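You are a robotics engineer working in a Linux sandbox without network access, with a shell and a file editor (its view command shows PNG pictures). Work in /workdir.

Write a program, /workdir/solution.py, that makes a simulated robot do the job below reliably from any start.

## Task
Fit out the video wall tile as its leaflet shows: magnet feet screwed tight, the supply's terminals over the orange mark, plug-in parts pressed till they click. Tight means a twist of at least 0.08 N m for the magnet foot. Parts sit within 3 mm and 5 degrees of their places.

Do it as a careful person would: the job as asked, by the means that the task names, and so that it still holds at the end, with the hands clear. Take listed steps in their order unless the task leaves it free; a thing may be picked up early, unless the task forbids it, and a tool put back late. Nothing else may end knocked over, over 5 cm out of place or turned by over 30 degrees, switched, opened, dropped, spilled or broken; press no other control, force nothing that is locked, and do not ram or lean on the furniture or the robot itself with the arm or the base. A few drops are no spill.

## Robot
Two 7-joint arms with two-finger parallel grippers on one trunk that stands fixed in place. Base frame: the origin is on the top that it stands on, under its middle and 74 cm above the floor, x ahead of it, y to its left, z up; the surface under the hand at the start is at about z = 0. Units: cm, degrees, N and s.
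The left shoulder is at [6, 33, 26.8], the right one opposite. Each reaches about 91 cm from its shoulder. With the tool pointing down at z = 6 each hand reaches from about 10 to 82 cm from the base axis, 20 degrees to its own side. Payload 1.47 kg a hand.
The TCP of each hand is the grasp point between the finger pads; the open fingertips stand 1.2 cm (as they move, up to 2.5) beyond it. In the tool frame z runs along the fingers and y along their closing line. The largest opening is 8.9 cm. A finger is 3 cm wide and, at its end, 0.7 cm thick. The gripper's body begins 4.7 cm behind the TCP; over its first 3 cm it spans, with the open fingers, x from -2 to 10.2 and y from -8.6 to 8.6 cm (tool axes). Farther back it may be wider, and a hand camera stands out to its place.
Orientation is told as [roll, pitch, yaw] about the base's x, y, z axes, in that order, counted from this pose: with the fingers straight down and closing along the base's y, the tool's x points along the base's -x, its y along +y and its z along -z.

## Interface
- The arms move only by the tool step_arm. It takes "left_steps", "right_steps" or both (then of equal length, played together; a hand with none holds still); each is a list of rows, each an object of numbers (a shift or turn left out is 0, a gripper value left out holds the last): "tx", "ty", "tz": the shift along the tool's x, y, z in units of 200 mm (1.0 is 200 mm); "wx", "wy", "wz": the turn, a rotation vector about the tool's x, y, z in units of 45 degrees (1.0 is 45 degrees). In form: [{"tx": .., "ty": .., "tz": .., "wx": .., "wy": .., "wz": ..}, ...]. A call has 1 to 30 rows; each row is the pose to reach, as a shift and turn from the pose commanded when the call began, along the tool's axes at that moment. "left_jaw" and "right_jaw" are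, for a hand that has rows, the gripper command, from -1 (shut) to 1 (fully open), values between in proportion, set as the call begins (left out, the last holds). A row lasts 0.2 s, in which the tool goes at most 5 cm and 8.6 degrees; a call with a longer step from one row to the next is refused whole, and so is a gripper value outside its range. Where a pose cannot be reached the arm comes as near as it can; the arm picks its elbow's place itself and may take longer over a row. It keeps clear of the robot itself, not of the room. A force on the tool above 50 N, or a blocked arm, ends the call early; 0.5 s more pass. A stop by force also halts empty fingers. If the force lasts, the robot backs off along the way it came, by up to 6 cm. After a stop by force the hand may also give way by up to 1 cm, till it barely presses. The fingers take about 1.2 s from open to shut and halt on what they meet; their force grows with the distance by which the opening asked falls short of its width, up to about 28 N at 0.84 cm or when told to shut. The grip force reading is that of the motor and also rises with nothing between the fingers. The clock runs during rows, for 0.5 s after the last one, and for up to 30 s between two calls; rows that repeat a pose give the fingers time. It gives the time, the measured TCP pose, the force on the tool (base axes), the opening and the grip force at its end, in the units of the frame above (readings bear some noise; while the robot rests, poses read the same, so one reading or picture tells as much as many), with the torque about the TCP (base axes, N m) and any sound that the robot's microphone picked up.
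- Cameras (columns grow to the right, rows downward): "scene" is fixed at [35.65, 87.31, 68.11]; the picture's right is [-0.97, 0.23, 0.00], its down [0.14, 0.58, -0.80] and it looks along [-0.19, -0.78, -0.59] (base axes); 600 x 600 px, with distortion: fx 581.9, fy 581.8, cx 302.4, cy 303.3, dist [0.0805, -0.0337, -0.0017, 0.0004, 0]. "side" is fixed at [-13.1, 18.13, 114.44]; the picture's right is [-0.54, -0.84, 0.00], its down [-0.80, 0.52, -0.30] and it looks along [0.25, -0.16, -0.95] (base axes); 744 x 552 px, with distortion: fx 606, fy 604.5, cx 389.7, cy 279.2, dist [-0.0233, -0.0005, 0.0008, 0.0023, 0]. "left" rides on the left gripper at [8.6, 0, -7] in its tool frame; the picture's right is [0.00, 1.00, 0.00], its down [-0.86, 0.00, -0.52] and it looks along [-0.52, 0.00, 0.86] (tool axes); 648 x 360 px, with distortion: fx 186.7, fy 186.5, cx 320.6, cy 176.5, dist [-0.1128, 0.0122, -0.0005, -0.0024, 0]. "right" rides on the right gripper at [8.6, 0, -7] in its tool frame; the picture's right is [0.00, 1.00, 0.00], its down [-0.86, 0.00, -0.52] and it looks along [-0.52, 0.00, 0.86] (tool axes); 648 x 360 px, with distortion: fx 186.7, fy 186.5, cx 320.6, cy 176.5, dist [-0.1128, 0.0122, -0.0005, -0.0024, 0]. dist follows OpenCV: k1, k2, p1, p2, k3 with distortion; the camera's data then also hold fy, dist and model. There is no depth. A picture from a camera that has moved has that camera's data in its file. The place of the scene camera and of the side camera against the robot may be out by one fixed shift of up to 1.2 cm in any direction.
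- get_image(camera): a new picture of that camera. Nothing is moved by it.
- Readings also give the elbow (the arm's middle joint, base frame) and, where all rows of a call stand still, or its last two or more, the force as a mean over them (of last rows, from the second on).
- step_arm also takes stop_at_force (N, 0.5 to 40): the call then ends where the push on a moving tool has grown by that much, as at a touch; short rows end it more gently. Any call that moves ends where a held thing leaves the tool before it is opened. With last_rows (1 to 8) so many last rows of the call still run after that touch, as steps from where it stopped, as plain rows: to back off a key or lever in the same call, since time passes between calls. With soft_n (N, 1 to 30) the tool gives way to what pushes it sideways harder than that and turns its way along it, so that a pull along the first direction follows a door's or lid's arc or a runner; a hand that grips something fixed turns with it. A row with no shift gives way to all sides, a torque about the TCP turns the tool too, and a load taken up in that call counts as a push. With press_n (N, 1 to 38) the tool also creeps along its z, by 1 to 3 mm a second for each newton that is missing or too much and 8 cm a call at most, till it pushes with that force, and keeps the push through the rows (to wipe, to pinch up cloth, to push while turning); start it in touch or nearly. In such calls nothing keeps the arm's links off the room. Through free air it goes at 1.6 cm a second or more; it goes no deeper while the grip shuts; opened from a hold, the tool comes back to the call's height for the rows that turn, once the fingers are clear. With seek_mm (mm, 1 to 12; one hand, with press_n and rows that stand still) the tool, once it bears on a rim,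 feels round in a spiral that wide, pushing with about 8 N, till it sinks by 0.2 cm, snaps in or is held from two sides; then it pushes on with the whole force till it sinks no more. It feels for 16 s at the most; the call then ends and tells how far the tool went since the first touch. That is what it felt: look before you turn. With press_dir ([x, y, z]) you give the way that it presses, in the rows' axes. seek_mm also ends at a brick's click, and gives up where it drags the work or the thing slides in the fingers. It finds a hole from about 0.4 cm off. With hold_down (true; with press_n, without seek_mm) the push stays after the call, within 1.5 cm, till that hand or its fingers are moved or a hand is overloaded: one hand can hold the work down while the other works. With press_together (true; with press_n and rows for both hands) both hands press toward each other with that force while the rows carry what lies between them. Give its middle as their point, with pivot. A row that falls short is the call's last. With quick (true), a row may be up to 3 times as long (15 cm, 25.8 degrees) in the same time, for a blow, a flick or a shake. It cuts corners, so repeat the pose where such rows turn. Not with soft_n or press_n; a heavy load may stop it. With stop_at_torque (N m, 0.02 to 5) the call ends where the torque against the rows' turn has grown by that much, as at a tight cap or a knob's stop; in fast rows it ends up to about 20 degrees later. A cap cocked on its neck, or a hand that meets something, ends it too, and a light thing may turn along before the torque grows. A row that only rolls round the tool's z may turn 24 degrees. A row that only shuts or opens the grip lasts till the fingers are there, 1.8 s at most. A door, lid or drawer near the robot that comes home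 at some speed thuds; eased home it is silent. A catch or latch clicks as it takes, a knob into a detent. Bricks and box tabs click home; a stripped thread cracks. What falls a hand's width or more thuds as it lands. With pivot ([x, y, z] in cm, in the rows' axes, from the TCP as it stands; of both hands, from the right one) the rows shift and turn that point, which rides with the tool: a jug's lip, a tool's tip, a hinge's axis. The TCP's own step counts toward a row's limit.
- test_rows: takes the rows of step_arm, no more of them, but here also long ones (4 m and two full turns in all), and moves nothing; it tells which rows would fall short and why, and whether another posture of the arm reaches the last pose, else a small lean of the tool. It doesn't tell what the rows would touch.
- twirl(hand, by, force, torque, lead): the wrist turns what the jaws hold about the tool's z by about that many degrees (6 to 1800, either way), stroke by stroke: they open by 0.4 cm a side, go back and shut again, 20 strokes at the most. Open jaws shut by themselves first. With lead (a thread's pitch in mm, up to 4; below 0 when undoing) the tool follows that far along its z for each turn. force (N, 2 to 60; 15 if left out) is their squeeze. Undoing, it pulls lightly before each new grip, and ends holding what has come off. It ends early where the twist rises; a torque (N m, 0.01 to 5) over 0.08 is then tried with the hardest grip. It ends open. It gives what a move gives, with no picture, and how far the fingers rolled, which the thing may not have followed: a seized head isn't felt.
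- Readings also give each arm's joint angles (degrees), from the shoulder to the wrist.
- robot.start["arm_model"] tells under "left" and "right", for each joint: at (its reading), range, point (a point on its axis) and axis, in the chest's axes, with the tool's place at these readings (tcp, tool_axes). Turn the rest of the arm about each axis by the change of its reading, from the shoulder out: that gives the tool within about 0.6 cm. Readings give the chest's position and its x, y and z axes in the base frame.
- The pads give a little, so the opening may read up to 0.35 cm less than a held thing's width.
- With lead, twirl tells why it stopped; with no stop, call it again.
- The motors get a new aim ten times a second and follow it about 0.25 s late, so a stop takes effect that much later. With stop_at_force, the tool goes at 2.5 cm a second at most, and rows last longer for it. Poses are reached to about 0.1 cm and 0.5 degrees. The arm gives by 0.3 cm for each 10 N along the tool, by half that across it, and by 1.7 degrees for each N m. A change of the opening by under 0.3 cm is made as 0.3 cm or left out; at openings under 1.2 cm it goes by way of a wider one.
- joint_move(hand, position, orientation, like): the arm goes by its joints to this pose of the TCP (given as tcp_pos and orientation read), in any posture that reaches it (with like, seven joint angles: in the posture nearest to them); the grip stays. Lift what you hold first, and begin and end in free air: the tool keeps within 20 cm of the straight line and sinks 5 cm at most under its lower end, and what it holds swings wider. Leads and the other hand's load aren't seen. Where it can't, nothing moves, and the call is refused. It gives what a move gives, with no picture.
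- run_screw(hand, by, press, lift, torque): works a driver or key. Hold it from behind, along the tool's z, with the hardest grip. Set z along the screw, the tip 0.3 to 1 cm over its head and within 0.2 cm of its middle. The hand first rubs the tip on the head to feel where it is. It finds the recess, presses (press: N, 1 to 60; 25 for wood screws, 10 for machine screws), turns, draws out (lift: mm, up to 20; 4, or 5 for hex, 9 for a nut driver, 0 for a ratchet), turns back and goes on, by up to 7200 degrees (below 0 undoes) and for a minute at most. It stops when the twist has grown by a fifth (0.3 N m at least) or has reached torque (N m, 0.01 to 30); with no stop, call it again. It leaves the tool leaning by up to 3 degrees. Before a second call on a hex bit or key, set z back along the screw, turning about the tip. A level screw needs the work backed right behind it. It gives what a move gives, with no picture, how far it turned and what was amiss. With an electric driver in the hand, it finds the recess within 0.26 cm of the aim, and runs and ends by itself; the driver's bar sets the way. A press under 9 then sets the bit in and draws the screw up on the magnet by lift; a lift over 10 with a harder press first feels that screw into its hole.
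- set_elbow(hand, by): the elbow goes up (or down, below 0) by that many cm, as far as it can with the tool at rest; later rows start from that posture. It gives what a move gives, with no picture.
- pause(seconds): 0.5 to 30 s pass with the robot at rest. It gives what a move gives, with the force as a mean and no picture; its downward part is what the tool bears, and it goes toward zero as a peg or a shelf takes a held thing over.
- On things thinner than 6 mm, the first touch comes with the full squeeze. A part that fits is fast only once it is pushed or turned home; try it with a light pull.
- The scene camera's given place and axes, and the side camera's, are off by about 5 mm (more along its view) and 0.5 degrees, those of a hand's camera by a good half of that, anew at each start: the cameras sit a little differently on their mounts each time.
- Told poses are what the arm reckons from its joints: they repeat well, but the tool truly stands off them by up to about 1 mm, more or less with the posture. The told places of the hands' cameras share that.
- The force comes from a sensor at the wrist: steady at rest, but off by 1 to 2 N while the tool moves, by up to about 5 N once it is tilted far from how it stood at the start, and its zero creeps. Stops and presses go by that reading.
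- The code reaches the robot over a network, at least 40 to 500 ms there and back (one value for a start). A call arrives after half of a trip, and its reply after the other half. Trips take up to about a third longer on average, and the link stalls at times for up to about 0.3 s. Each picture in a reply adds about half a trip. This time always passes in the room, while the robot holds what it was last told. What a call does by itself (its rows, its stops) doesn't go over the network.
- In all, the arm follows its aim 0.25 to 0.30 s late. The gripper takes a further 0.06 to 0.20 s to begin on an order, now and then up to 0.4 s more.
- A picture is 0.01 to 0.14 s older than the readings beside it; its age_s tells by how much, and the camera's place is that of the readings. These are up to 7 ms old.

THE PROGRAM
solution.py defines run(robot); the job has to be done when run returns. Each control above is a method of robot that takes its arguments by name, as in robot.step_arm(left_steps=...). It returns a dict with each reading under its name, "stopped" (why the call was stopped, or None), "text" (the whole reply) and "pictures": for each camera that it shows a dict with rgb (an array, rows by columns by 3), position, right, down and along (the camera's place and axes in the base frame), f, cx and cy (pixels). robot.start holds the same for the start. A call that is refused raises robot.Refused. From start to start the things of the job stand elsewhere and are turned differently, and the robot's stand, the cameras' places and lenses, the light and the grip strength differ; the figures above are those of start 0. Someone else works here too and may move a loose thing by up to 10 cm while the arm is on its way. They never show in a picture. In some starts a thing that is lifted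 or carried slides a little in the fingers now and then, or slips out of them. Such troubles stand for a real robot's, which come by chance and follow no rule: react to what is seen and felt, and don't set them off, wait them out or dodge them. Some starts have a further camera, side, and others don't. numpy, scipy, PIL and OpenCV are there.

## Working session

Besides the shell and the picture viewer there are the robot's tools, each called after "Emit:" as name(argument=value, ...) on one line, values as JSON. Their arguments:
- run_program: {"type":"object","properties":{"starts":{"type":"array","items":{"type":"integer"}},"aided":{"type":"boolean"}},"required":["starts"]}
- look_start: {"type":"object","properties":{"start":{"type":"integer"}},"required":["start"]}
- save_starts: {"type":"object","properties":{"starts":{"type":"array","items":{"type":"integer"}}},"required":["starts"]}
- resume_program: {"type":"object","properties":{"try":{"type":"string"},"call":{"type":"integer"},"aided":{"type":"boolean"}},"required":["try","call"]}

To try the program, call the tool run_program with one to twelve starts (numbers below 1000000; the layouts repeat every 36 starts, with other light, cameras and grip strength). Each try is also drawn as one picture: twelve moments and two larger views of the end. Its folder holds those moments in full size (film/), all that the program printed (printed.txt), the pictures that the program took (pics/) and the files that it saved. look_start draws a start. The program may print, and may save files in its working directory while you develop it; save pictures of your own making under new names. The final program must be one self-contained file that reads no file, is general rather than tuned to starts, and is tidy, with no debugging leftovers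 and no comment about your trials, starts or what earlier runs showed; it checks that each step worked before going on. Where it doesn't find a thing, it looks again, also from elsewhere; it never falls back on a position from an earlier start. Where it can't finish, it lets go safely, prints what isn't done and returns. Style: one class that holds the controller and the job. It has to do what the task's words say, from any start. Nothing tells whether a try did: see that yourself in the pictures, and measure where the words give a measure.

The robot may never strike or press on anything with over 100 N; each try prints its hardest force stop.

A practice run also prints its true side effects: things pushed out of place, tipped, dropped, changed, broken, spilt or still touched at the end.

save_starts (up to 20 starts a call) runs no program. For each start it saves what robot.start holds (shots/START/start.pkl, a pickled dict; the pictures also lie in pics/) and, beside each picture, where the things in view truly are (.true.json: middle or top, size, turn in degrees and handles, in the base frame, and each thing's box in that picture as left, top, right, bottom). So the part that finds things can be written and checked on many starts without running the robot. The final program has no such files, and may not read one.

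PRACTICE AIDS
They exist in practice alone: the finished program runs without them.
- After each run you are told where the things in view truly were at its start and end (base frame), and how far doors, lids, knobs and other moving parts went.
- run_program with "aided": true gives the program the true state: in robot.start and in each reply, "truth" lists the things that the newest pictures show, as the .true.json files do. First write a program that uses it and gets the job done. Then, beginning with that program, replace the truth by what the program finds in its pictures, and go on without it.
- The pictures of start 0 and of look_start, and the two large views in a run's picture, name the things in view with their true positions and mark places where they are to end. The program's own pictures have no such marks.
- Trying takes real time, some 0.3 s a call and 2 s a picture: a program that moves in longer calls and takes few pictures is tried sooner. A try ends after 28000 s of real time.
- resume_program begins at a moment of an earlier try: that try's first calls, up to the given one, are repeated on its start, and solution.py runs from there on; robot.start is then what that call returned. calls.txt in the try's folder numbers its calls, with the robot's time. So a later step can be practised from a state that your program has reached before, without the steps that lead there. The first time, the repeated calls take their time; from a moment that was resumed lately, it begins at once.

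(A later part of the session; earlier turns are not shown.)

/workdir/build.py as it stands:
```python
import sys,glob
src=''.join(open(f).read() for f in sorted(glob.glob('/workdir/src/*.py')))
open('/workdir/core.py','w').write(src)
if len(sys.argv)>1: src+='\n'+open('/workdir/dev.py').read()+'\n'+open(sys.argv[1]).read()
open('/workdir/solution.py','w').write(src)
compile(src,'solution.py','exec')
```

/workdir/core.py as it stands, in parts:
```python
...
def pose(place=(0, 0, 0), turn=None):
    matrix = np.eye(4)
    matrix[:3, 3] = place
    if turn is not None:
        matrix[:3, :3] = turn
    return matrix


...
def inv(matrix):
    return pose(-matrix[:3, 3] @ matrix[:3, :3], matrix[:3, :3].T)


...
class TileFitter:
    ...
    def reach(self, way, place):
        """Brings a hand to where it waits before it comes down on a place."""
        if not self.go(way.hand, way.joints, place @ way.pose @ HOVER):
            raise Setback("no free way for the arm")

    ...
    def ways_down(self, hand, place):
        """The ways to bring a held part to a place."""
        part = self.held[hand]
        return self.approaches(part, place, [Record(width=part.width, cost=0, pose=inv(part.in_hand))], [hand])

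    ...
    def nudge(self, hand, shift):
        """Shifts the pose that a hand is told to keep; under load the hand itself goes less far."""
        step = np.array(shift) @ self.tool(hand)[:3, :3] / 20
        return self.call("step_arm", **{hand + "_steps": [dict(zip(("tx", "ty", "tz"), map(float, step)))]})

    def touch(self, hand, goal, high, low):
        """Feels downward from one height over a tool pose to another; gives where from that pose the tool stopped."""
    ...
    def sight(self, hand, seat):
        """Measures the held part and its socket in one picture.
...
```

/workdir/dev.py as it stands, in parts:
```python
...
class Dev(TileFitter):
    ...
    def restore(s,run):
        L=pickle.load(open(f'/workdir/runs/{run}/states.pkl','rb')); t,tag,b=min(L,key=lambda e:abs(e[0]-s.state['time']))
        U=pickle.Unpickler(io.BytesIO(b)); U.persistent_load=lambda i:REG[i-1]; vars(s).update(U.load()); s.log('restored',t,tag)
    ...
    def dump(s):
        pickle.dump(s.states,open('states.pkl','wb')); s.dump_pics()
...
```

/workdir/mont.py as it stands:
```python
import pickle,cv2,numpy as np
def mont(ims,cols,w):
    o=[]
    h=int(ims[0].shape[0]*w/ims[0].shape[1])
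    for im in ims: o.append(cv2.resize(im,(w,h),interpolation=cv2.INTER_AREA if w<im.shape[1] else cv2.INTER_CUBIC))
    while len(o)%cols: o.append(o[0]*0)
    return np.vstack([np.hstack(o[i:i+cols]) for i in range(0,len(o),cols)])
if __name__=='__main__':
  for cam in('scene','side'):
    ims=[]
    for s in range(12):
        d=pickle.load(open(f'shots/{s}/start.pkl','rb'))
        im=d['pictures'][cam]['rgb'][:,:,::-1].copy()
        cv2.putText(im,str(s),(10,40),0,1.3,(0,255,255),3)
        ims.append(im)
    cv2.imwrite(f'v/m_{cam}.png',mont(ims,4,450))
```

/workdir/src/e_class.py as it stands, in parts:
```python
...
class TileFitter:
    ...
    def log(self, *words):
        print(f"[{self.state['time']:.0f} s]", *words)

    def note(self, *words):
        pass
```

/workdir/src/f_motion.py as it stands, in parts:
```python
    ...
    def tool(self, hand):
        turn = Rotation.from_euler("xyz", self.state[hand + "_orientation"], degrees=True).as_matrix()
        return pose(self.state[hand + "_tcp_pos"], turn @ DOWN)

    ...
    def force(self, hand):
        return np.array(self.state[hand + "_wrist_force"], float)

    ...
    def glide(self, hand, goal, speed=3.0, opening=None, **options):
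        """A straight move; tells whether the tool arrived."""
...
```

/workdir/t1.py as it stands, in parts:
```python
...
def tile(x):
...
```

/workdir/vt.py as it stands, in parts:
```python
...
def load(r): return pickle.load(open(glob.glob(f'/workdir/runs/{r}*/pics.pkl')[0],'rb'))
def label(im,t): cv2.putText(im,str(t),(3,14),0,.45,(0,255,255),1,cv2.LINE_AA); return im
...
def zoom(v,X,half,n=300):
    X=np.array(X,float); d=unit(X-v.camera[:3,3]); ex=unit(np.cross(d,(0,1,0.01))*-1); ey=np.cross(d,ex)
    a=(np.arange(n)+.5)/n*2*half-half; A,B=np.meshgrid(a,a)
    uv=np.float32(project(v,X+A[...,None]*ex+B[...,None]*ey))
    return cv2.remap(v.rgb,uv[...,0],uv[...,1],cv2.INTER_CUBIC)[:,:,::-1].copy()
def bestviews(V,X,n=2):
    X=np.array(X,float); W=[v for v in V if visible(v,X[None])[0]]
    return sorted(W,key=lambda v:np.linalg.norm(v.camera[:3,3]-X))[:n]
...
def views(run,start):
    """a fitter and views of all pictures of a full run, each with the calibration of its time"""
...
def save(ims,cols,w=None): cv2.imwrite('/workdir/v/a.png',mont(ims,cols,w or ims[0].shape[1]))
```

Emit:
run_program(starts=[0,1,3,5], aided=true)

```text
start 0: the program ran to its end; ended at 2266 s after 1326 calls; force stops 0; side effects: tile card is still touched; picture: runs/016_start0/film.png
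truly, at the start (base frame, cm): power supply middle [3.6, -16.5, 1.5], turned 55.0 degrees; hub cover middle [27.8, -31.1, 1.5], turned -95.0 degrees; magnet foot middle [54.5, 21.3, 1.2], turned -119.0 degrees; magnet foot middle [8.3, 16.2, 1.2], turned -174.0 degrees; magnet foot middle [29.8, 23.0, 1.2], turned -123.0 degrees; magnet foot middle [13.2, 16.2, 1.2], turned -156.0 degrees; locating pin middle [17.2, 34.8, 0.7], turned 54.0 degrees; locating pin middle [10.6, 24.3, 0.7], turned -157.0 degrees; side lock middle [46.0, 33.7, 0.8], turned -79.0 degrees; side lock middle [13.2, 1.1, 0.8], turned -3.0 degrees; power inlet middle [39.2, -37.2, 1.4], turned -96.0 degrees; power outlet middle [40.0, -26.7, 1.4], turned 93.0 degrees; carrying handle middle [34.1, 34.1, 0.7], turned -15.0 degrees; hub board middle [60.3, -36.9, 0.9], turned -52.0 degrees; receiving card middle [38.5, -48.6, 0.8], turned 37.0 degrees; tile leaflet middle [57.1, -3.9, 13.3], turned -90.0 degrees
truly, at the end (base frame, cm): power supply middle [3.6, -16.5, 1.5], turned 55.0 degrees; hub cover middle [27.8, -31.1, 1.5], turned -95.0 degrees; magnet foot middle [41.5, -14.0, 3.9], turned -96.0 degrees; magnet foot middle [41.6, 6.2, 3.9], turned 74.0 degrees; magnet foot middle [21.4, 6.2, 3.9], turned -115.0 degrees; magnet foot middle [21.3, -14.0, 3.9], turned 18.0 degrees; locating pin middle [17.2, 34.8, 0.7], turned 54.0 degrees; locating pin middle [10.6, 24.3, 0.7], turned -157.0 degrees; side lock middle [46.0, 33.7, 0.8], turned -79.0 degrees; side lock middle [13.2, 1.1, 0.8], turned -3.0 degrees; power inlet middle [39.2, -37.2, 1.4], turned -96.0 degrees; power outlet middle [40.0, -26.7, 1.4], turned 93.0 degrees; carrying handle middle [34.1, 34.1, 0.7], turned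 -15.0 degrees; hub board middle [32.8, -3.9, 3.4], turned -90.0 degrees; receiving card middle [23.0, -62.3, 36.1], turned -60.0 degrees; narrow led module middle [23.9, 60.0, 6.4], turned -90.0 degrees
fitted 5 t 2265.9

start 1: the program ran to its end; ended at 1565 s after 550 calls; force stops 0; side effects: none; picture: runs/016_start1/film.png
truly, at the start (base frame, cm): power supply middle [27.7, -46.0, 1.5], turned -37.0 degrees; hub cover middle [14.5, -61.7, 1.5], turned 131.0 degrees; magnet foot middle [7.3, -12.3, 1.2], turned -171.0 degrees; magnet foot middle [44.7, -7.3, 1.2], turned -31.0 degrees; magnet foot middle [0.0, -10.5, 1.2], turned -20.0 degrees; magnet foot middle [25.7, 16.9, 1.2], turned 65.0 degrees; locating pin middle [1.6, -22.2, 0.7], turned -111.0 degrees; locating pin middle [13.8, -26.7, 0.7], turned 45.0 degrees; side lock middle [33.1, 15.6, 0.8], turned -114.0 degrees; side lock middle [32.4, -6.8, 0.8], turned 11.0 degrees; power inlet middle [35.9, -55.3, 1.4], turned 96.0 degrees; power outlet middle [28.5, -55.3, 1.4], turned 115.0 degrees; carrying handle middle [57.4, 7.5, 0.7], turned 80.0 degrees; hub board middle [34.2, -66.2, 0.9], turned 123.0 degrees; receiving card middle [46.8, -64.9, 0.8], turned 31.0 degrees; lock holder middle [38.5, 3.0, 0.7], turned -90.0 degrees
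truly, at the end (base frame, cm): power supply middle [27.7, -46.0, 1.5], turned -37.0 degrees; hub cover middle [14.5, -61.7, 1.5], turned 131.0 degrees; magnet foot middle [21.4, -13.9, 3.9], turned 178.0 degrees; magnet foot middle [21.4, -34.1, 3.9], turned 158.0 degrees; magnet foot middle [41.6, -34.1, 3.9], turned -162.0 degrees; magnet foot middle [41.6, -13.9, 3.9], turned 109.0 degrees; locating pin middle [1.6, -22.2, 0.7], turned -111.0 degrees; locating pin middle [13.8, -26.7, 0.7], turned 45.0 degrees; side lock middle [33.1, 15.6, 0.8], turned -114.0 degrees; side lock middle [32.4, -6.8, 0.8], turned 11.0 degrees; power inlet middle [35.9, -55.3, 1.4], turned 96.0 degrees; power outlet middle [28.5, -55.3, 1.4], turned 115.0 degrees; carrying handle middle [57.4, 7.5, 0.7], turned 80.0 degrees; hub board middle [41.2, -52.0, 0.9], turned 107.0 degrees; receiving card middle [46.8, -64.9, 0.8], turned 31.0 degrees
fitted 4 t 1564.8

start 3: the program ran to its end; ended at 981 s after 368 calls; force stops 0; side effects: none; picture: runs/016_start3/film.png
truly, at the start (base frame, cm): power supply middle [20.3, -49.0, 1.5], turned -14.0 degrees; hub cover middle [38.3, -42.5, 1.5], turned 99.0 degrees; magnet foot middle [11.1, 20.0, 1.2], turned 120.0 degrees; magnet foot middle [8.8, -12.2, 1.2], turned 58.0 degrees; magnet foot middle [15.9, -28.1, 1.2], turned -113.0 degrees; magnet foot middle [20.0, -23.2, 1.2], turned 114.0 degrees; locating pin middle [18.8, 4.8, 0.7], turned -115.0 degrees; locating pin middle [42.5, 23.4, 0.7], turned -115.0 degrees; side lock middle [59.6, 9.0, 0.8], turned -88.0 degrees; side lock middle [11.8, -1.6, 0.8], turned -103.0 degrees; power inlet middle [52.3, -47.0, 1.4], turned -56.0 degrees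; power outlet middle [22.3, -59.3, 1.4], turned 112.0 degrees; carrying handle middle [15.9, -14.4, 0.7], turned -96.0 degrees; hub board middle [64.7, -50.7, 0.9], turned -5.0 degrees; receiving card middle [50.5, -61.0, 0.8], turned 32.0 degrees; tile leaflet middle [62.4, -19.0, 13.3], turned -90.0 degrees
truly, at the end (base frame, cm): power supply middle [20.3, -49.0, 1.5], turned -14.0 degrees; hub cover middle [38.3, -42.5, 1.5], turned 99.0 degrees; magnet foot middle [26.3, -8.9, 3.9], turned 154.0 degrees; magnet foot middle [26.4, -29.1, 3.9], turned -12.0 degrees; magnet foot middle [15.9, -28.1, 1.2], turned -113.0 degrees; magnet foot middle [46.5, -8.9, 3.9], turned -2.0 degrees; locating pin middle [18.8, 4.8, 0.7], turned -115.0 degrees; locating pin middle [42.5, 23.4, 0.7], turned -115.0 degrees; side lock middle [59.6, 9.0, 0.8], turned -88.0 degrees; side lock middle [11.8, -1.6, 0.8], turned -103.0 degrees; power inlet middle [52.3, -47.0, 1.4], turned -56.0 degrees; power outlet middle [22.3, -59.3, 1.4], turned 112.0 degrees; carrying handle middle [15.9, -14.4, 0.7], turned -96.0 degrees; hub board middle [64.7, -50.7, 0.9], turned -5.0 degrees; receiving card middle [50.5, -61.0, 0.8], turned 32.0 degrees; narrow led module middle [28.9, 45.0, 6.4], turned -90.0 degrees
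fitted 3 t 981.2

start 5: the program ran to its end; ended at 2183 s after 1075 calls; force stops 0; side effects: none; picture: runs/016_start5/film.png
truly, at the start (base frame, cm): power supply middle [40.2, -59.0, 1.5], turned 163.0 degrees; hub cover middle [38.7, -41.7, 1.5], turned -87.0 degrees; magnet foot middle [16.1, 14.0, 1.2], turned 54.0 degrees; magnet foot middle [30.0, 21.6, 1.2], turned 78.0 degrees; magnet foot middle [13.3, -5.6, 1.2], turned 123.0 degrees; magnet foot middle [17.2, -11.9, 1.2], turned 13.0 degrees; locating pin middle [15.8, -17.1, 0.7], turned 9.0 degrees; locating pin middle [36.2, -1.2, 0.7], turned -75.0 degrees; side lock middle [43.8, -2.0, 0.8], turned 176.0 degrees; side lock middle [56.3, 20.6, 0.8], turned 161.0 degrees; power inlet middle [15.3, -44.7, 1.4], turned -113.0 degrees; power outlet middle [47.5, -38.9, 1.4], turned 127.0 degrees; carrying handle middle [59.7, 8.6, 0.7], turned 139.0 degrees; hub board middle [30.6, -43.3, 0.9], turned 89.0 degrees; receiving card middle [17.0, -64.4, 0.8], turned -136.0 degrees; lock holder middle [43.5, 8.0, 0.7], turned -90.0 degrees
truly, at the end (base frame, cm): power supply middle [40.2, -59.0, 1.5], turned 163.0 degrees; hub cover middle [38.7, -41.7, 1.5], turned -87.0 degrees; magnet foot middle [46.6, -29.1, 3.9], turned -77.0 degrees; magnet foot middle [26.4, -8.9, 3.9], turned -23.0 degrees; magnet foot middle [46.6, -8.9, 3.9], turned 98.0 degrees; magnet foot middle [26.4, -29.1, 3.9], turned 11.0 degrees; locating pin middle [15.8, -17.1, 0.7], turned 9.0 degrees; locating pin middle [36.2, -1.2, 0.7], turned -75.0 degrees; side lock middle [43.8, -2.0, 0.8], turned 176.0 degrees; side lock middle [56.3, 20.6, 0.8], turned 161.0 degrees; power inlet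 middle [15.3, -44.7, 1.4], turned -113.0 degrees; power outlet middle [47.5, -38.9, 1.4], turned 127.0 degrees; carrying handle middle [59.7, 8.6, 0.7], turned 139.0 degrees; hub board middle [37.9, -19.0, 3.4], turned 90.0 degrees; receiving card middle [35.5, 9.5, 1.2], turned 141.0 degrees; narrow led module middle [28.9, 45.0, 6.4], turned -90.0 degrees
fitted 5 t 2182.8
```

```bash
cd /workdir && cat > lg.sh <<'EOF'
#!/bin/bash
# lg.sh run start [from-time] [to-time]
grep -v "^\[[0-9]*\] pic" runs/$1_start$2/log.txt | awk -v a=${3:-0} -v b=${4:-99999} '{t=substr($1,2)+0; if(!/^\[/ || (t>=a&&t<=b))print}' | sed 's/  */ /g; s/\[ /\[/g; s/ \]/\]/g; s/the twist at the wrist rose to the torque asked for/tight/; s/magnet foot/foot/' | cut -c1-170
EOF
chmod +x lg.sh; ./lg.sh 016 0 | grep -v "measured\|--" | head -110
```

```text
[87] take right fit 1.96 3.46 [0.01 0.] 0.84 [8.24 16.2 1.15]
[100] TRUE right [-0.05 0.04 -0.03] tilt 0 0.28
[100] in hand [0.01 -0.01 0.] 1.62 0.79 0.74
[100] tile [0.15 0.07 -0.01] 0.13 0.68 [-0.03 -0.04] 1.0
[105] rim 0.03 [0.2 0.1 0.3]
[109] probe [0. 0.] [-0.05 0.] 0.27 [0.5 -0.5 0.7]
[257] turned 2140.0 tight 
[257] at [0.08 -0.15 0.]
[261] seated [0.24 0.] 0.6 0.27
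[261] foot fitted
[297] take left move 1.96 3.46 [0.08 0.] 0.9 [54.5 21.37 1.15]
[338] take left fit 1.96 3.46 [0.04 0.] 0.85 [12.05 -20.01 1.15]
[354] TRUE left [-0. 0.07 0.01] tilt 1 0.2
[354] in hand [-0. -0.01 -0.] 0.11 0.75 0.76
[354] tile [0.25 -0.16 -0.06] -0.02 0.72 [-0.07 0.03] 1.0
[359] rim 0.04 [-0.1 0.2 0.6]
[364] probe [0. 0.] [-0.06 0.03] 0.26 [-1. 1.2 0.7]
[520] turned 2158.0 tight 
[520] at [-0.05 -0.02 0.07]
[524] seated [0.2 0.] 0.6 0.29
[524] foot fitted
[535] foot: it is not where it seemed to be
[556] hop off right None [-48.8 -2.9 19.2 97.7 2.6 78.2 -56.] [-34.14 -2.66 5.01 97.75 2.06 78.18 -55.5]
[558] hop off right None [-23.3 -0.1 37.3 96.4 3.3 74.9 -74.6] [5.68 -0.05 8.55 96.36 3.08 74.77 -74.26]
[562] take right fit 1.96 3.46 [0.29 0.] 0.8 [29.77 23.05 1.54]
[575] TRUE right [-0.35 -0.04 0.39] tilt 2 0.0
[575] in hand [-0.07 -0. -0.] -3.29 0.53 0.56
[575] tile [0.18 -0.02 -0.03] 0.25 0.82 [-0.04 0.01] 0.75
[580] rim 0.48 [0.5 0. 0.6]
[584] probe [0. 0.] [-0.03 0.02] -0.01 [0.2 -0.2 0.7]
[588] probe [0.04 0.] [0.05 0.] 0.0 [0. 0.4 0.6]
[592] probe [0.1 0.] [0.14 0.03] -0.01 [0.1 -0.1 0.7]
[596] probe [0.08 -0.06] [0.04 -0.03] 0.01 [0.1 -0.7 0.4]
[600] probe [-0.1 -0.06] [-0.05 -0.09] 0.03 [0.4 -0.1 0.7]
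[604] probe [0.12 -0.06] [0.15 -0.03] 0.02 [0.1 -0.1 0.7]
[608] probe [-0.16 -0.] [-0.17 0.] 0.27 [0. 0.4 1.1]
[756] turned 2133.0 tight 
[756] at [0.27 0.02 -0.06]
[759] seated [0.14 0.] 0.68 0.44
[759] foot fitted
[764] refused right [17.81 -19.53 11.98] [66.82 -46.54 6.23 173. -16.53 66.98 -12.61] it found no way there; nothing moved
[768] refused right [11.69 -23.2 9.75] [73.55 -45.54 0.08 175.09 -7.05 74.66 -103.08] it found no way there; nothing moved
[771] refused right [11.69 -23.2 9.75] [73.55 -45.54 0.08 175.09 -7.05 74.66 -103.08] it found no way there; nothing moved
[774] foot: it is not where it seemed to be
[787] foot: it is not where it seemed to be
[796] foot: no way to take it to its seat
[798] hop off right None [73.3 -0.9 12.6 139.6 -6.2 34.2 31.] [85.89 -0.73 0. 139.5 -6.2 34.17 30.8]
[812] take right fit 1.96 3.46 [0.09 0.] 0.79 [13.16 16.27 1.15]
[827] TRUE right [-0.01 0.07 -0.05] tilt 2 0.14
[827] in hand [-0.04 -0.02 -0.] 0.75 0.4 0.38
[827] tile [0.12 0.04 -0.05] 0.52 0.8 [0.01 0.01] 0.5
[832] rim 0.06 [-0.2 -0.1 1.]
[836] probe [0. 0.] [-0.03 0.02] 0.24 [-0.3 -0.1 0.3]
[990] turned 2143.0 tight 
[990] at [-0.11 -0.01 -0.13]
[994] seated [0.07 0.01] 0.74 0.38
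[994] foot fitted
[1010] take right fit 4.6 6.1 [0.08 0.09] 0.73 [60.42 -36.84 0.85]
[1026] TRUE right [-0.03 -0.03 0.04] tilt 0 0.36
[1026] in hand [-0. -0.03 -0.] -0.25 0.43 0.62
[1026] tile [0.1 0. 0.03] 0.61 0.65 [-0. 0.02] 0.94
[1032] rim -0.02 [0.1 -0.2 0.8]
[1036] probe [0. 0.] [0.01 -0.] 0.17 [0.1 0.3 0.]
[1040] probe [-0.08 -0.] [-0.03 -0.01] 0.2 [0. 0.6 -0.7]
[1045] probe [0.1 0.] [0. 0.02] 0.15 [-0.5 -0.7 0.3]
[1050] probe [0.08 -0.04] [-0.01 -0.04] 0.38 [0.7 0. 0.7]
[1055] push [-1.6 -3. 19.1] snap
[1056] at [-0.02 -0.03 0.03]
[1060] seated [0.1 0.22] 0.58 0.79
[1060] hub board fitted
[1077] take right fit 3.0 4.5 [0.12 0.16] 0.73 [38.46 -48.53 0.77]
[1082] width 0.0
[1085] receiving card: the fingers did not get hold of it
[1089] receiving card: it is not where it seemed to be
[1120] receiving card: none was known, so the table was searched again
[1154] take right fit 3.0 4.5 [0.13 0.12] 0.74 [31.93 -54.69 0.77]
[1169] TRUE right [0. 0.05 0.04] tilt 0 0.1
[1169] in hand [-0.02 -0.03 0.] -1.98 0.73 0.68
[1169] tile [0.02 -0.06 -0.07] 0.35 0.67 [0. 0.] 0.0
[1174] rim 0.18 [-0.3 0. 1.1]
[1178] probe [0. 0.] [0.05 -0.02] 0.14 [-0.2 -0.1 0.8]
[1182] probe [-0.06 -0.] [-0.02 0.02] -0.03 [0.4 0. 0.6]
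[1187] probe [-0.12 -0.02] [-0.04 0.02] -0.02 [0.4 0. 0.8]
[1191] probe [0.12 0.02] [0.14 -0.03] 0.19 [-0.1 0. 0.3]
[1195] probe [0.06 0.06] [0.04 0.08] 0.17 [-0.3 0. 0.3]
[1199] probe [-0.04 -0.08] [-0.01 -0.02] -0.03 [1.1 0.2 0.5]
[1203] probe [-0.16 -0.] [-0.09 0.05] 0.0 [-0.1 0.3 1.]
[1207] probe [-0.12 -0.06] [-0.09 0.03] -0.02 [0.8 0.2 0.8]
[1212] probe [0.12 0.06] [0.16 0.08] 0.17 [0.1 0.1 0.6]
[1216] probe [-0. -0.1] [-0.03 0.01] -0.03 [0.5 0.2 0.6]
[1220] probe [-0.16 -0.04] [-0.1 -0.01] -0.1 [2.9 -0.5 0.7]
[1224] probe [-0.08 -0.1] [-0.02 -0.03] 0.08 [0.6 -0.2 0.4]
[1228] probe [0.06 -0.1] [0.12 -0.15] 0.02 [0. 0.3 0.5]
[1232] probe [-0.22 -0.] [-0.24 0.] -0.11 [0.5 0.2 -0.2]
[1236] probe [-0.04 -0.12] [-0.02 0.] 0.0 [0. 0.3 0.9]
[1240] probe [0.22 0.] [0.22 -0.04] 0.17 [0.4 -0.2 0.4]
[1240] receiving card: it does not go into its socket
[1265] take right fit 3.0 4.5 [0.1 0.14] 0.74 [7.91 12.06 0.76]
[1276] LOST in joint_move [array([19.9 , 7.6 , 14.59]), array([-33.3 , 47.31, 38.85])] stopped (right hand): the held thing left the tool; the commanded pose is now the m
[1276] receiving card: it slipped out of the fingers
[1292] take right fit 3.0 4.5 [0.18 0.07] 0.68 [14.63 10.44 1.06]
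[1307] TRUE right [-0.03 -0.03 0.17] tilt 3 0.3
[1307] in hand [0.05 -0.03 0.] 2.68 0.61 0.64
[1307] tile [0.02 -0.04 -0.02] 0.38 0.5 [0. 0.] 0.0
[1312] rim 0.19 [0.1 0.5 0.9]
[1316] probe [0. 0.] [-0. 0.01] -0.09 [0.2 0.5 0.5]
[1320] probe [-0.06 -0.] [-0.05 -0.01] -0.08 [-0.1 0.1 1.]
[1324] probe [0.12 0.] [0.12 0.02] 0.06 [-0.2 -0.2 1.5]
[1328] probe [-0.12 -0.] [-0.14 0.01] -0.08 [0.5 0.2 0.8]
[1332] probe [0.08 -0.06] [0.05 0.] -0.08 [0.4 0.1 0.7]
```

```bash
cd /workdir && for s in 0 1 3 5; do echo "== $s"; ./lg.sh 016 $s | grep -v "measured\|--\|probe\|\] tile\|\] at\|turned\|hop off\|seated\|fitted\|\] take" | awk -v s=$s '{t=substr($1,2)+0; if(s!=0||t>1340)print}' | cut -c1-110 | head -52 | tr '\n' '|' | sed 's/receiving card/card/g; s/it found no way there; nothing moved//g; s/it is not where it seemed to be/NOTTHERE/g; s/no way to take it to its seat/NOWAY/g; s/none was known, so the table was searched again/SURVEY/g'; echo; done
```

```text
== 0
[1376] card: it does not go into its socket|[1417] TRUE right [-0.03 -0. 0.03] tilt 0 0.0|[1417] in hand [-0.05 -0.02 0.] -1.44 0.66 0.65|[1422] rim 0.15 [0. 0.3 0.3]|[1485] card: it does not go into its socket|[1527] TRUE right [-0.05 0.01 0.02] tilt 0 0.1|[1527] in hand [-0.08 -0.01 -0.] -0.99 0.71 0.68|[1532] rim 0.14 [0.2 0.3 0.6]|[1596] card: it does not go into its socket|[1636] TRUE right [0.01 -0.04 -0.] tilt 0 0.1|[1636] in hand [-0.03 -0.02 -0.] -1.72 0.64 0.65|[1641] rim 0.15 [-0.3 0.4 0.8]|[1705] card: it does not go into its socket|[1746] TRUE right [-0.08 -0. 0.05] tilt 0 0.3|[1746] in hand [-0.07 -0.02 -0.] -1.24 0.65 0.69|[1750] rim 0.15 [0.4 0. 0.6]|[1815] card: it does not go into its socket|[1856] TRUE right [-0.04 0.06 -0.05] tilt 0 0.14|[1856] in hand [-0.03 -0.02 -0.] -1.4 0.68 0.66|[1860] rim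 0.18 [0.2 0.1 0.4]|[1926] card: it does not go into its socket|[1970] TRUE right [-0.04 0.04 0.02] tilt 0 0.14|[1970] in hand [-0.04 -0.02 0.] -1.89 0.67 0.66|[1975] rim 0.15 [0.2 0.1 0.5]|[2040] card: it does not go into its socket|[2080] TRUE right [-0.07 0.03 0.02] tilt 0 0.1|[2080] in hand [-0.07 -0.02 -0.] -1.44 0.72 0.69|[2084] rim 0.15 [-0.2 0.2 0.4]|[2148] card: it does not go into its socket|[2188] TRUE right [-0.06 0.03 0.01] tilt 0 0.3|[2188] in hand [-0.04 -0.02 0.] -1.76 0.67 0.66|[2193] rim 0.18 [0. 0.2 0.6]|[2256] card: it does not go into its socket|
== 1
[103] TRUE left [-0.08 0.02 0.04] tilt 0 0.22|[103] in hand [0.08 -0.01 -0.] 2.24 0.53 0.7|[109] rim 0.02 [0.4 -0.2 0.7]|[308] LOST in joint_move [array([36.05, 5.2 , 11.43]), array([23.09, 62.41, 38.76])] stopped (right hand): the|[308] foot: it slipped out of the fingers|[333] refused right [38. -1.47 14.05] [33.9 -3.82 -0.44 145.55 77.37 37.17 -121.25] it found no way there; not|[333] refused right [38. -1.47 14.05] [33.9 -3.82 -0.44 145.55 77.37 37.17 -121.25] it found no way there; not|[333] refused right [38. -1.47 14.05] [33.9 -3.82 -0.44 145.55 77.37 37.17 -121.25] it found no way there; not|[333] refused right [46. -1.47 14.05] [26.58 7.8 0.02 131.58 70.81 42.03 -119.6] it found no way there; nothin|[333] refused right [46. -1.47 14.05] [26.58 7.8 0.02 131.58 70.81 42.03 -119.6] it found no way there; nothin|[333] refused right [46. -1.47 14.05] [26.58 7.8 0.02 131.58 70.81 42.03 -119.6] it found no way there; nothin|[333] refused right [46.5 6.61 14.05] [30.36 21.51 0.4 112.14 58.65 54.23 -118.85] it found no way there; noth|[333] refused right [46.5 6.61 14.05] [30.36 21.51 0.4 112.14 58.65 54.23 -118.85] it found no way there; noth|[333] refused right [46.5 6.61 14.05] [30.36 21.51 0.4 112.14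 58.65 54.23 -118.85] it found no way there; noth|[344] TRUE right [-0.24 -0.1 -0.02] tilt 38 30.3|[347] TRUE right [-0.24 -0.11 -0.02] tilt 38 30.3|[347] meet [0.24 8.07] 0.91 [-0.16 -0.02 -0.18]|[368] TRUE left [-0.11 -0. 0.09] tilt 1 0.4|[368] in hand [0.05 -0. -0.] 1.84 0.62 0.7|[373] rim 0.03 [0.4 -0.2 0.8]|[585] TRUE right [-0.06 -0.09 0.11] tilt 1 0.5|[585] in hand [0.01 -0. 0.] 1.68 0.69 0.69|[591] rim -0.08 [-0.2 0. 0.9]|[797] TRUE left [-0.06 -0.04 -0.03] tilt 1 0.1|[797] in hand [-0.08 -0.02 0.] 0.31 0.47 0.29|[803] rim 0.07 [-0.2 -0.2 1.]|[1004] LOST in joint_move [array([43.9 , -51.67, 13.46]), array([23.06, 62.48, 38.75])] stopped (right hand): |[1004] hub board: it slipped out of the fingers|[1008] hub board: NOTTHERE|[1038] hub board: SURVEY|[1086] hub board: SURVEY|[1133] hub board: SURVEY|[1179] hub board: SURVEY|[1224] hub board: SURVEY|[1270] hub board: SURVEY|[1313] hub board: SURVEY|[1357] hub board: SURVEY|[1401] hub board: SURVEY|[1446] hub board: SURVEY|[1495] hub board: SURVEY|[1540] hub board: SURVEY|
== 3
[90] TRUE right [-0.09 -0.02 -0.06] tilt 2 0.1|[90] in hand [-0.07 -0.03 -0.] 0.85 0.74 0.74|[95] rim 0.07 [0.1 0.2 0.8]|[306] TRUE left [0. 0.06 -0.07] tilt 0 0.2|[306] in hand [-0.07 -0.01 -0.] -1.75 0.76 0.67|[311] rim 0.02 [0.1 0.6 1.]|[511] TRUE left [-0.01 0.04 -0.02] tilt 0 0.0|[511] in hand [-0.03 -0.01 0.] 0.69 0.56 0.65|[516] rim -0.09 [-0.2 0.3 0.9]|[707] refused right [15.94 -28.06 9.49] [95.53 -48.35 -40.25 172.8 143.35 -53.99 14.67] it found no way there;|[707] refused right [15.94 -28.06 9.49] [95.53 -48.35 -40.25 172.8 143.35 -53.99 14.67] it found no way there;|[707] refused right [15.94 -28.06 9.49] [95.53 -48.35 -40.25 172.8 143.35 -53.99 14.67] it found no way there;|[707] foot: no free way for the arm|[720] foot: NOTTHERE|[753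] refused right [15.95 -28.06 9.49] [95.47 -48.31 -40.26 172.79 143.36 -53.97 14.6] it found no way there;|[753] refused right [15.95 -28.06 9.49] [95.47 -48.31 -40.26 172.79 143.36 -53.97 14.6] it found no way there;|[753] refused right [15.95 -28.06 9.49] [95.47 -48.31 -40.26 172.79 143.36 -53.97 14.6] it found no way there;|[753] foot: no free way for the arm|[763] refused right [15.69 -26.9 9.75] [17.63 -45.54 -0.09 175.12 7.54 74.51 104.01] it found no way there; no|[763] refused right [15.69 -26.9 9.75] [17.63 -45.54 -0.09 175.12 7.54 74.51 104.01] it found no way there; no|[763] refused right [15.69 -26.9 9.75] [17.63 -45.54 -0.09 175.12 7.54 74.51 104.01] it found no way there; no|[766] refused right [17.77 -34.65 9.75] [8.71 -45.27 0.1 175.06 -9.1 73.88 -106.87] it found no way there; not|[766] refused right [17.77 -34.65 9.75] [8.71 -45.27 0.1 175.06 -9.1 73.88 -106.87] it found no way there; not|[766] refused right [17.77 -34.65 9.75] [8.71 -45.27 0.1 175.06 -9.1 73.88 -106.87] it found no way there; not|[766] refused right [17.77 -34.65 9.75] [8.71 -45.27 0.1 175.06 -9.1 73.88 -106.87] it found no way there; not|[766] refused right [17.77 -34.65 9.75] [8.71 -45.27 0.1 175.06 -9.1 73.88 -106.87] it found no way there; not|[766] refused right [17.77 -34.65 9.75] [8.71 -45.27 0.1 175.06 -9.1 73.88 -106.87] it found no way there; not|[769] refused right [15.69 -26.9 9.75] [17.63 -45.54 -0.09 175.12 7.54 74.51 104.01] it found no way there; no|[770] refused right [15.69 -26.9 9.75] [17.63 -45.54 -0.09 175.12 7.54 74.51 104.01] it found no way there; no|[770] refused right [15.69 -26.9 9.75] [17.63 -45.54 -0.09 175.12 7.54 74.51 104.01] it found no way there; no|[782] refused left [15.69 -26.9 9.75] [72.36 40.17 0.32 82.78 25.72 67.19 -29.61] it found no way there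; nothi|[782] refused left [15.69 -26.9 9.75] [72.36 40.17 0.32 82.78 25.72 67.19 -29.61] it found no way there; nothi|[782] refused left [15.69 -26.9 9.75] [72.36 40.17 0.32 82.78 25.72 67.19 -29.61] it found no way there; nothi|[789] foot: NOTTHERE|[817] refused right [15.96 -28.05 9.49] [95.46 -48.24 -40.26 172.75 143.38 -53.93 14.54] it found no way there|[817] refused right [15.96 -28.05 9.49] [95.46 -48.24 -40.26 172.75 143.38 -53.93 14.54] it found no way there|[817] refused right [15.96 -28.05 9.49] [95.46 -48.24 -40.26 172.75 143.38 -53.93 14.54] it found no way there|[817] foot: no free way for the arm|[832] refused right [15.95 -28.07 9.49] [95.47 -48.31 -40.26 172.78 143.36 -53.97 -75.28] it found no way ther|[832] refused right [15.95 -28.07 9.49] [95.47 -48.31 -40.26 172.78 143.36 -53.97 -75.28] it found no way ther|[832] refused right [15.95 -28.07 9.49] [95.47 -48.31 -40.26 172.78 143.36 -53.97 -75.28] it found no way ther|[832] foot: no free way for the arm|[842] foot: NOTTHERE|[882] refused right [15.95 -28.06 9.49] [95.48 -48.31 -40.26 172.79 143.36 -53.97 14.58] it found no way there|[882] refused right [15.95 -28.06 9.49] [95.48 -48.31 -40.26 172.79 143.36 -53.97 14.58] it found no way there|[882] refused right [15.95 -28.06 9.49] [95.48 -48.31 -40.26 172.79 143.36 -53.97 14.58] it found no way there|[882] foot: no free way for the arm|[899] refused right [15.95 -28.07 9.49] [95.41 -48.33 -40.26 172.79 143.36 -53.98 14.53] it found no way there|[899] refused right [15.95 -28.07 9.49] [95.41 -48.33 -40.26 172.79 143.36 -53.98 14.53] it found no way there|[899] refused right [15.95 -28.07 9.49] [95.41 -48.33 -40.26 172.79 143.36 -53.98 14.53] it found no way there|[899] foot: no free way for the arm|[910] refused right [15.68 -26.86 9.75] [17.75 -45.53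 -0.09 175.11 7.6 74.49 104.11] it found no way there; no|
== 5
[97] TRUE right [0.03 0.02 0.3] tilt 0 0.14|[97] in hand [0.23 -0.01 -0.] 2.26 0.89 0.78|[102] rim 0.3 [0.1 -0.1 0.7]|[312] TRUE left [-0.05 0.02 -0.04] tilt 1 0.22|[312] in hand [-0. -0.01 -0.] 1.49 0.72 0.67|[317] rim -0.03 [0. 0.3 0.7]|[530] TRUE right [-0.04 -0. 0.26] tilt 0 0.14|[530] in hand [0.14 -0.01 -0.] 1.12 0.61 0.77|[535] rim 0.18 [0.2 0.2 0.4]|[748] TRUE left [-0.12 0.03 -0.09] tilt 0 0.22|[748] in hand [-0.1 -0. 0.] -0.59 0.67 0.45|[754] rim 0.03 [0.2 -0.2 0.8]|[963] TRUE right [0.1 -0.05 0.03] tilt 1 0.45|[963] in hand [0.03 -0.01 0.] -0.8 0.52 0.73|[968] rim 0.02 [0.3 -0.1 0.8]|[989] push [-3. 0. 21.6] |[1001] top 0.05|[1006] push [-3.3 -1.8 23.3] snap|[1007] end [-0.08 -0.05 -0.07]|[1048] TRUE right [-0.02 0.05 0.02] tilt 0 0.22|[1048] in hand [-0.04 -0. -0.] -1.23 0.7 0.61|[1053] rim 0.09 [-0.2 -0.1 0.5]|[1127] card: it does not go into its socket|[1179] TRUE right [0. 0.03 0.03] tilt 1 0.2|[1179] in hand [-0.02 -0.01 -0.] -2.16 0.68 0.61|[1185] rim 0.07 [-0.1 0. 0.9]|[1257] card: it does not go into its socket|[1307] TRUE right [-0.08 -0. 0.01] tilt 0 0.1|[1307] in hand [-0.04 0. 0.] -2.19 0.64 0.62|[1312] rim 0.06 [0. -0.3 0.7]|[1383] card: it does not go into its socket|[1435] TRUE right [-0.02 -0.01 0.02] tilt 1 0.0|[1435] in hand [-0. -0. -0.] -1.75 0.7 0.63|[1440] rim 0.1 [0.1 -0.2 0.5]|[1513] card: it does not go into its socket|[1563] TRUE right [0.03 0.02 0.03] tilt 0 0.41|[1563] in hand [-0.03 -0. -0.] -1.52 0.63 0.63|[1570] rim 0.1 [-0.5 -0.1 0.6]|[1644] card: it does not go into its socket|[1692] TRUE right [-0.04 -0.01 0.04] tilt 0 0.1|[1692] in hand [0. -0. -0.] -1.69 0.64 0.61|[1697] rim 0.06 [0.1 0.1 0.6]|[1766] card: it does not go into its socket|[1815] TRUE right [0.04 0.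 0.01] tilt 0 0.1|[1815] in hand [0.01 -0. 0.] -1.35 0.78 0.64|[1820] rim 0.07 [-0.2 -0.2 0.8]|[1892] card: it does not go into its socket|[1938] LOST in joint_move [array([26.15, 1.21, 14.78]), array([23.07, 62.39, 38.75])] stopped (right hand): th|[1938] card: it slipped out of the fingers|[1942] card: NOTTHERE|[1979] card: SURVEY|[2023] card: SURVEY|
```

```bash
cd /workdir && cat > t13.py <<'EOF'
from vt import *
ims=[]
for st,X,t0,name in((1,(41.2,-52,.9),1004,'hub board'),(5,(35.5,9.5,1.2),1938,'receiving card'),(0,(14.6,10.4,1),1276,'receiving card'),(1,(36,3,1),308,'magnet foot')):
    k,V=views('016',st); W=[v for v in V if t0<v.rd['time']<t0+45]
    T=[t for t in W[0].truth if t['name']==name]; t=min(T,key=lambda t:np.linalg.norm(np.array(t['centre'])-X)); print(t['centre'],t['tilt'],t['yaw'],t['foot_top_z'])
    ims+=[label(zoom(v,t['centre'],7,300),v.tag) for v in bestviews(W,t['centre'],2)]
save(ims,4)
EOF
export OMP_NUM_THREADS=1 OPENBLAS_NUM_THREADS=1; python3 t13.py; grep -B4 -A1 "LOST" runs/016_start*/log.txt | grep -v pic | cut -d/ -f2 | cut -c1-100 | head -0; for s in 0 1 5; do t=$(grep LOST runs/016_start$s/log.txt | sed 's/\[\([0-9]*\)\].*/\1/'); for x in $t; do awk -v x=$x '$2>x-12&&$2<x+1{printf "%s %s; ",$2,$4}END{print ""}' runs/016_start$s/calls.txt; done; done
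```

```text
[41.2, -52.0, 0.9] 180 107.0 [0.0, 1.7]
[35.5, 9.5, 1.2] 180 141.0 [0.5, 2.0]
[14.7, 10.4, 0.9] 3 -28.0 [-0.1, 1.8]
[32.7, 6.2, 2.3] 89 98.0 [1.1, 3.5]
1265.0 pause; 1265.2 get_image; 1266.1 step_arm; 1269.3 step_arm; 1270.7 step_arm; 1272.1 step_arm; 1273.7 step_arm; 1274.8 joint_move; 1276.1 joint_move; 
296.9 step_arm; 301.0 step_arm; 302.4 step_arm; 303.9 step_arm; 305.8 step_arm; 307.9 joint_move; 
992.7 step_arm; 996.2 step_arm; 998.2 step_arm; 999.7 step_arm; 1001.6 step_arm; 1003.6 joint_move; 
1926.6 pause; 1926.8 get_image; 1927.8 step_arm; 1931.1 step_arm; 1932.6 step_arm; 1934.2 step_arm; 1936.1 step_arm; 1937.8 joint_move; 
```

View /workdir/v/a.png

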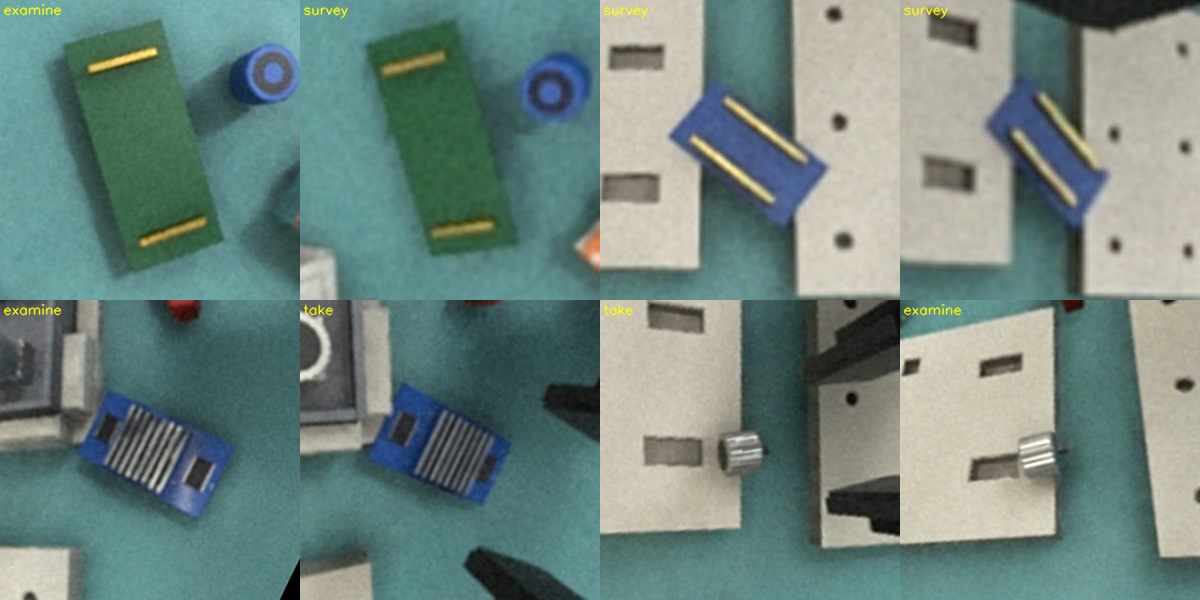

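```bash
cd /workdir && python3 - <<'EOF'
import pickle
print([(round(t),g) for t,g,b in pickle.load(open('runs/016_start0/states.pkl','rb'))][14:26])
EOF
awk '$2>1158&&$2<1166' runs/016_start0/calls.txt
cat > job2.py <<'EOF'
def run(robot):
    s=Dev(robot); s.restore('016_start0'); h='right'; part=s.held[h]; seat=part.seat
    way=s.ways_down(h,s.tile@seat)[0]; s.reach(way,s.tile@seat); s.glide(h,pose((0,0,3.5))@s.tile@seat@way.pose)
    keep=part.in_hand; seated,ray=s.sight(h,seat); spot=seated@part.in_hand; part.in_hand=keep; seated=spot@inv(keep)
    R=seated[:3,:3]
    for dx,dy in((0,0),(.1,0),(0,0),(0,.1),(0,-.1),(0,0)):
        G=pose((0,0,1.5))@seated@pose((dx,dy,0)); L=[]
        for i in range(3): s.glide(h,G,1); L.append((s.tool(h)[:3,3]-G[:3,3])@R)
        s.note('track',dx,dy,*L)
    for dx,dy in [(0,.45),(0,-.45)]+[(x,0) for x in(-.5,-.3,-.2,-.1,-.05,0,.05,.1,.2,.3,.5)]+[(0,y) for y in(-.2,-.1,.1,.2)]:
        r=s.touch(h,seated@pose((dx,dy,0)),.95,-.1); m0=np.array(s.state['right_moment']); f0=s.force(h)
        s.nudge(h,(0,0,-.2)); F=(s.force(h)-f0)@R; M=(np.array(s.state['right_moment'])-m0)@R
        s.note(dx,dy,'reached',r@R[:,:2]+(dx,dy),'h',r[2],s.tool(h)[2,3]-seated[2,3],'F',F,'lever',np.array([3.3*F[0]-100*M[1],3.3*F[1]+100*M[0]])/F[2])
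    s.dump()
EOF
python3 build.py job2.py
```

```text
[(1019, 'install'), (1060, 'advance'), (1085, 'advance'), (1089, 'advance'), (1120, 'advance'), (1163, 'install'), (1253, 'advance'), (1274, 'install'), (1276, 'advance'), (1300, 'install'), (1391, 'advance'), (1412, 'install')]
371 1158.2 s step_arm
372 1159.6 s step_arm
373 1161.1 s step_arm
374 1162.9 s step_arm
375 1165.0 s joint_move
```

Emit:
resume_program(try="016_start0", call=374)

```text
start 0: the program crashed; ended at 1179 s after 5 calls; force stops 0; side effects: tile card is still touched; picture: runs/017_start0/film.png
truly, at the start (base frame, cm): power supply middle [3.6, -16.5, 1.5], turned 55.0 degrees; hub cover middle [27.8, -31.1, 1.5], turned -95.0 degrees; magnet foot middle [54.5, 21.3, 1.2], turned -119.0 degrees; magnet foot middle [8.3, 16.2, 1.2], turned -174.0 degrees; magnet foot middle [29.8, 23.0, 1.2], turned -123.0 degrees; magnet foot middle [13.2, 16.2, 1.2], turned -156.0 degrees; locating pin middle [17.2, 34.8, 0.7], turned 54.0 degrees; locating pin middle [10.6, 24.3, 0.7], turned -157.0 degrees; side lock middle [46.0, 33.7, 0.8], turned -79.0 degrees; side lock middle [13.2, 1.1, 0.8], turned -3.0 degrees; power inlet middle [39.2, -37.2, 1.4], turned -96.0 degrees; power outlet middle [40.0, -26.7, 1.4], turned 93.0 degrees; carrying handle middle [34.1, 34.1, 0.7], turned -15.0 degrees; hub board middle [60.3, -36.9, 0.9], turned -52.0 degrees; receiving card middle [38.5, -48.6, 0.8], turned 37.0 degrees; tile leaflet middle [57.1, -3.9, 13.3], turned -90.0 degrees
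truly, at the end (base frame, cm): power supply middle [3.6, -16.5, 1.5], turned 55.0 degrees; hub cover middle [27.8, -31.1, 1.5], turned -95.0 degrees; magnet foot middle [41.6, -14.1, 3.9], turned -96.0 degrees; magnet foot middle [41.5, 6.1, 3.9], turned 74.0 degrees; magnet foot middle [21.3, 6.1, 3.9], turned -115.0 degrees; magnet foot middle [21.4, -14.1, 3.9], turned -110.0 degrees; locating pin middle [17.2, 34.8, 0.7], turned 54.0 degrees; locating pin middle [10.6, 24.3, 0.7], turned -157.0 degrees; side lock middle [46.0, 33.7, 0.8], turned -79.0 degrees; side lock middle [13.2, 1.1, 0.8], turned -3.0 degrees; power inlet middle [39.2, -37.2, 1.4], turned -96.0 degrees; power outlet middle [40.0, -26.7, 1.4], turned 93.0 degrees; carrying handle middle [34.1, 34.1, 0.7], turned -15.0 degrees; hub board middle [32.9, -4.0, 3.4], turned -90.0 degrees; receiving card middle [32.8, -4.1, 7.6], turned -90.0 degrees; video wall tile middle [31.5, -4.0, 2.2], turned -90.0 degrees
Traceback (most recent call last):
  File "solution.py", line 1526, in run
    keep=part.in_hand; seated,ray=s.sight(h,seat); spot=seated@part.in_hand; part.in_hand=keep; seated=spot@inv(keep)
                                  ~~~~~~~^^^^^^^^
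  File "solution.py", line 1309, in sight
    part, view = self.held[hand], self.see(hand)
                                  ~~~~~~~~^^^^^^
  File "solution.py", line 915, in see
    view = self.viewpoint(hand, self.joints(hand), self.joints(OTHER[hand]), self.tool(hand))
  File "solution.py", line 894, in viewpoint
    picture = self.robot.start["pictures"][hand]
              ~~~~~~~~~~~~~~~~~~~~~~~~~~~~^^^^^^
KeyError: 'right'
```

```bash
cd /workdir && ./lg.sh 017 0
```

```text
[1173] restored 1162.9 install
```

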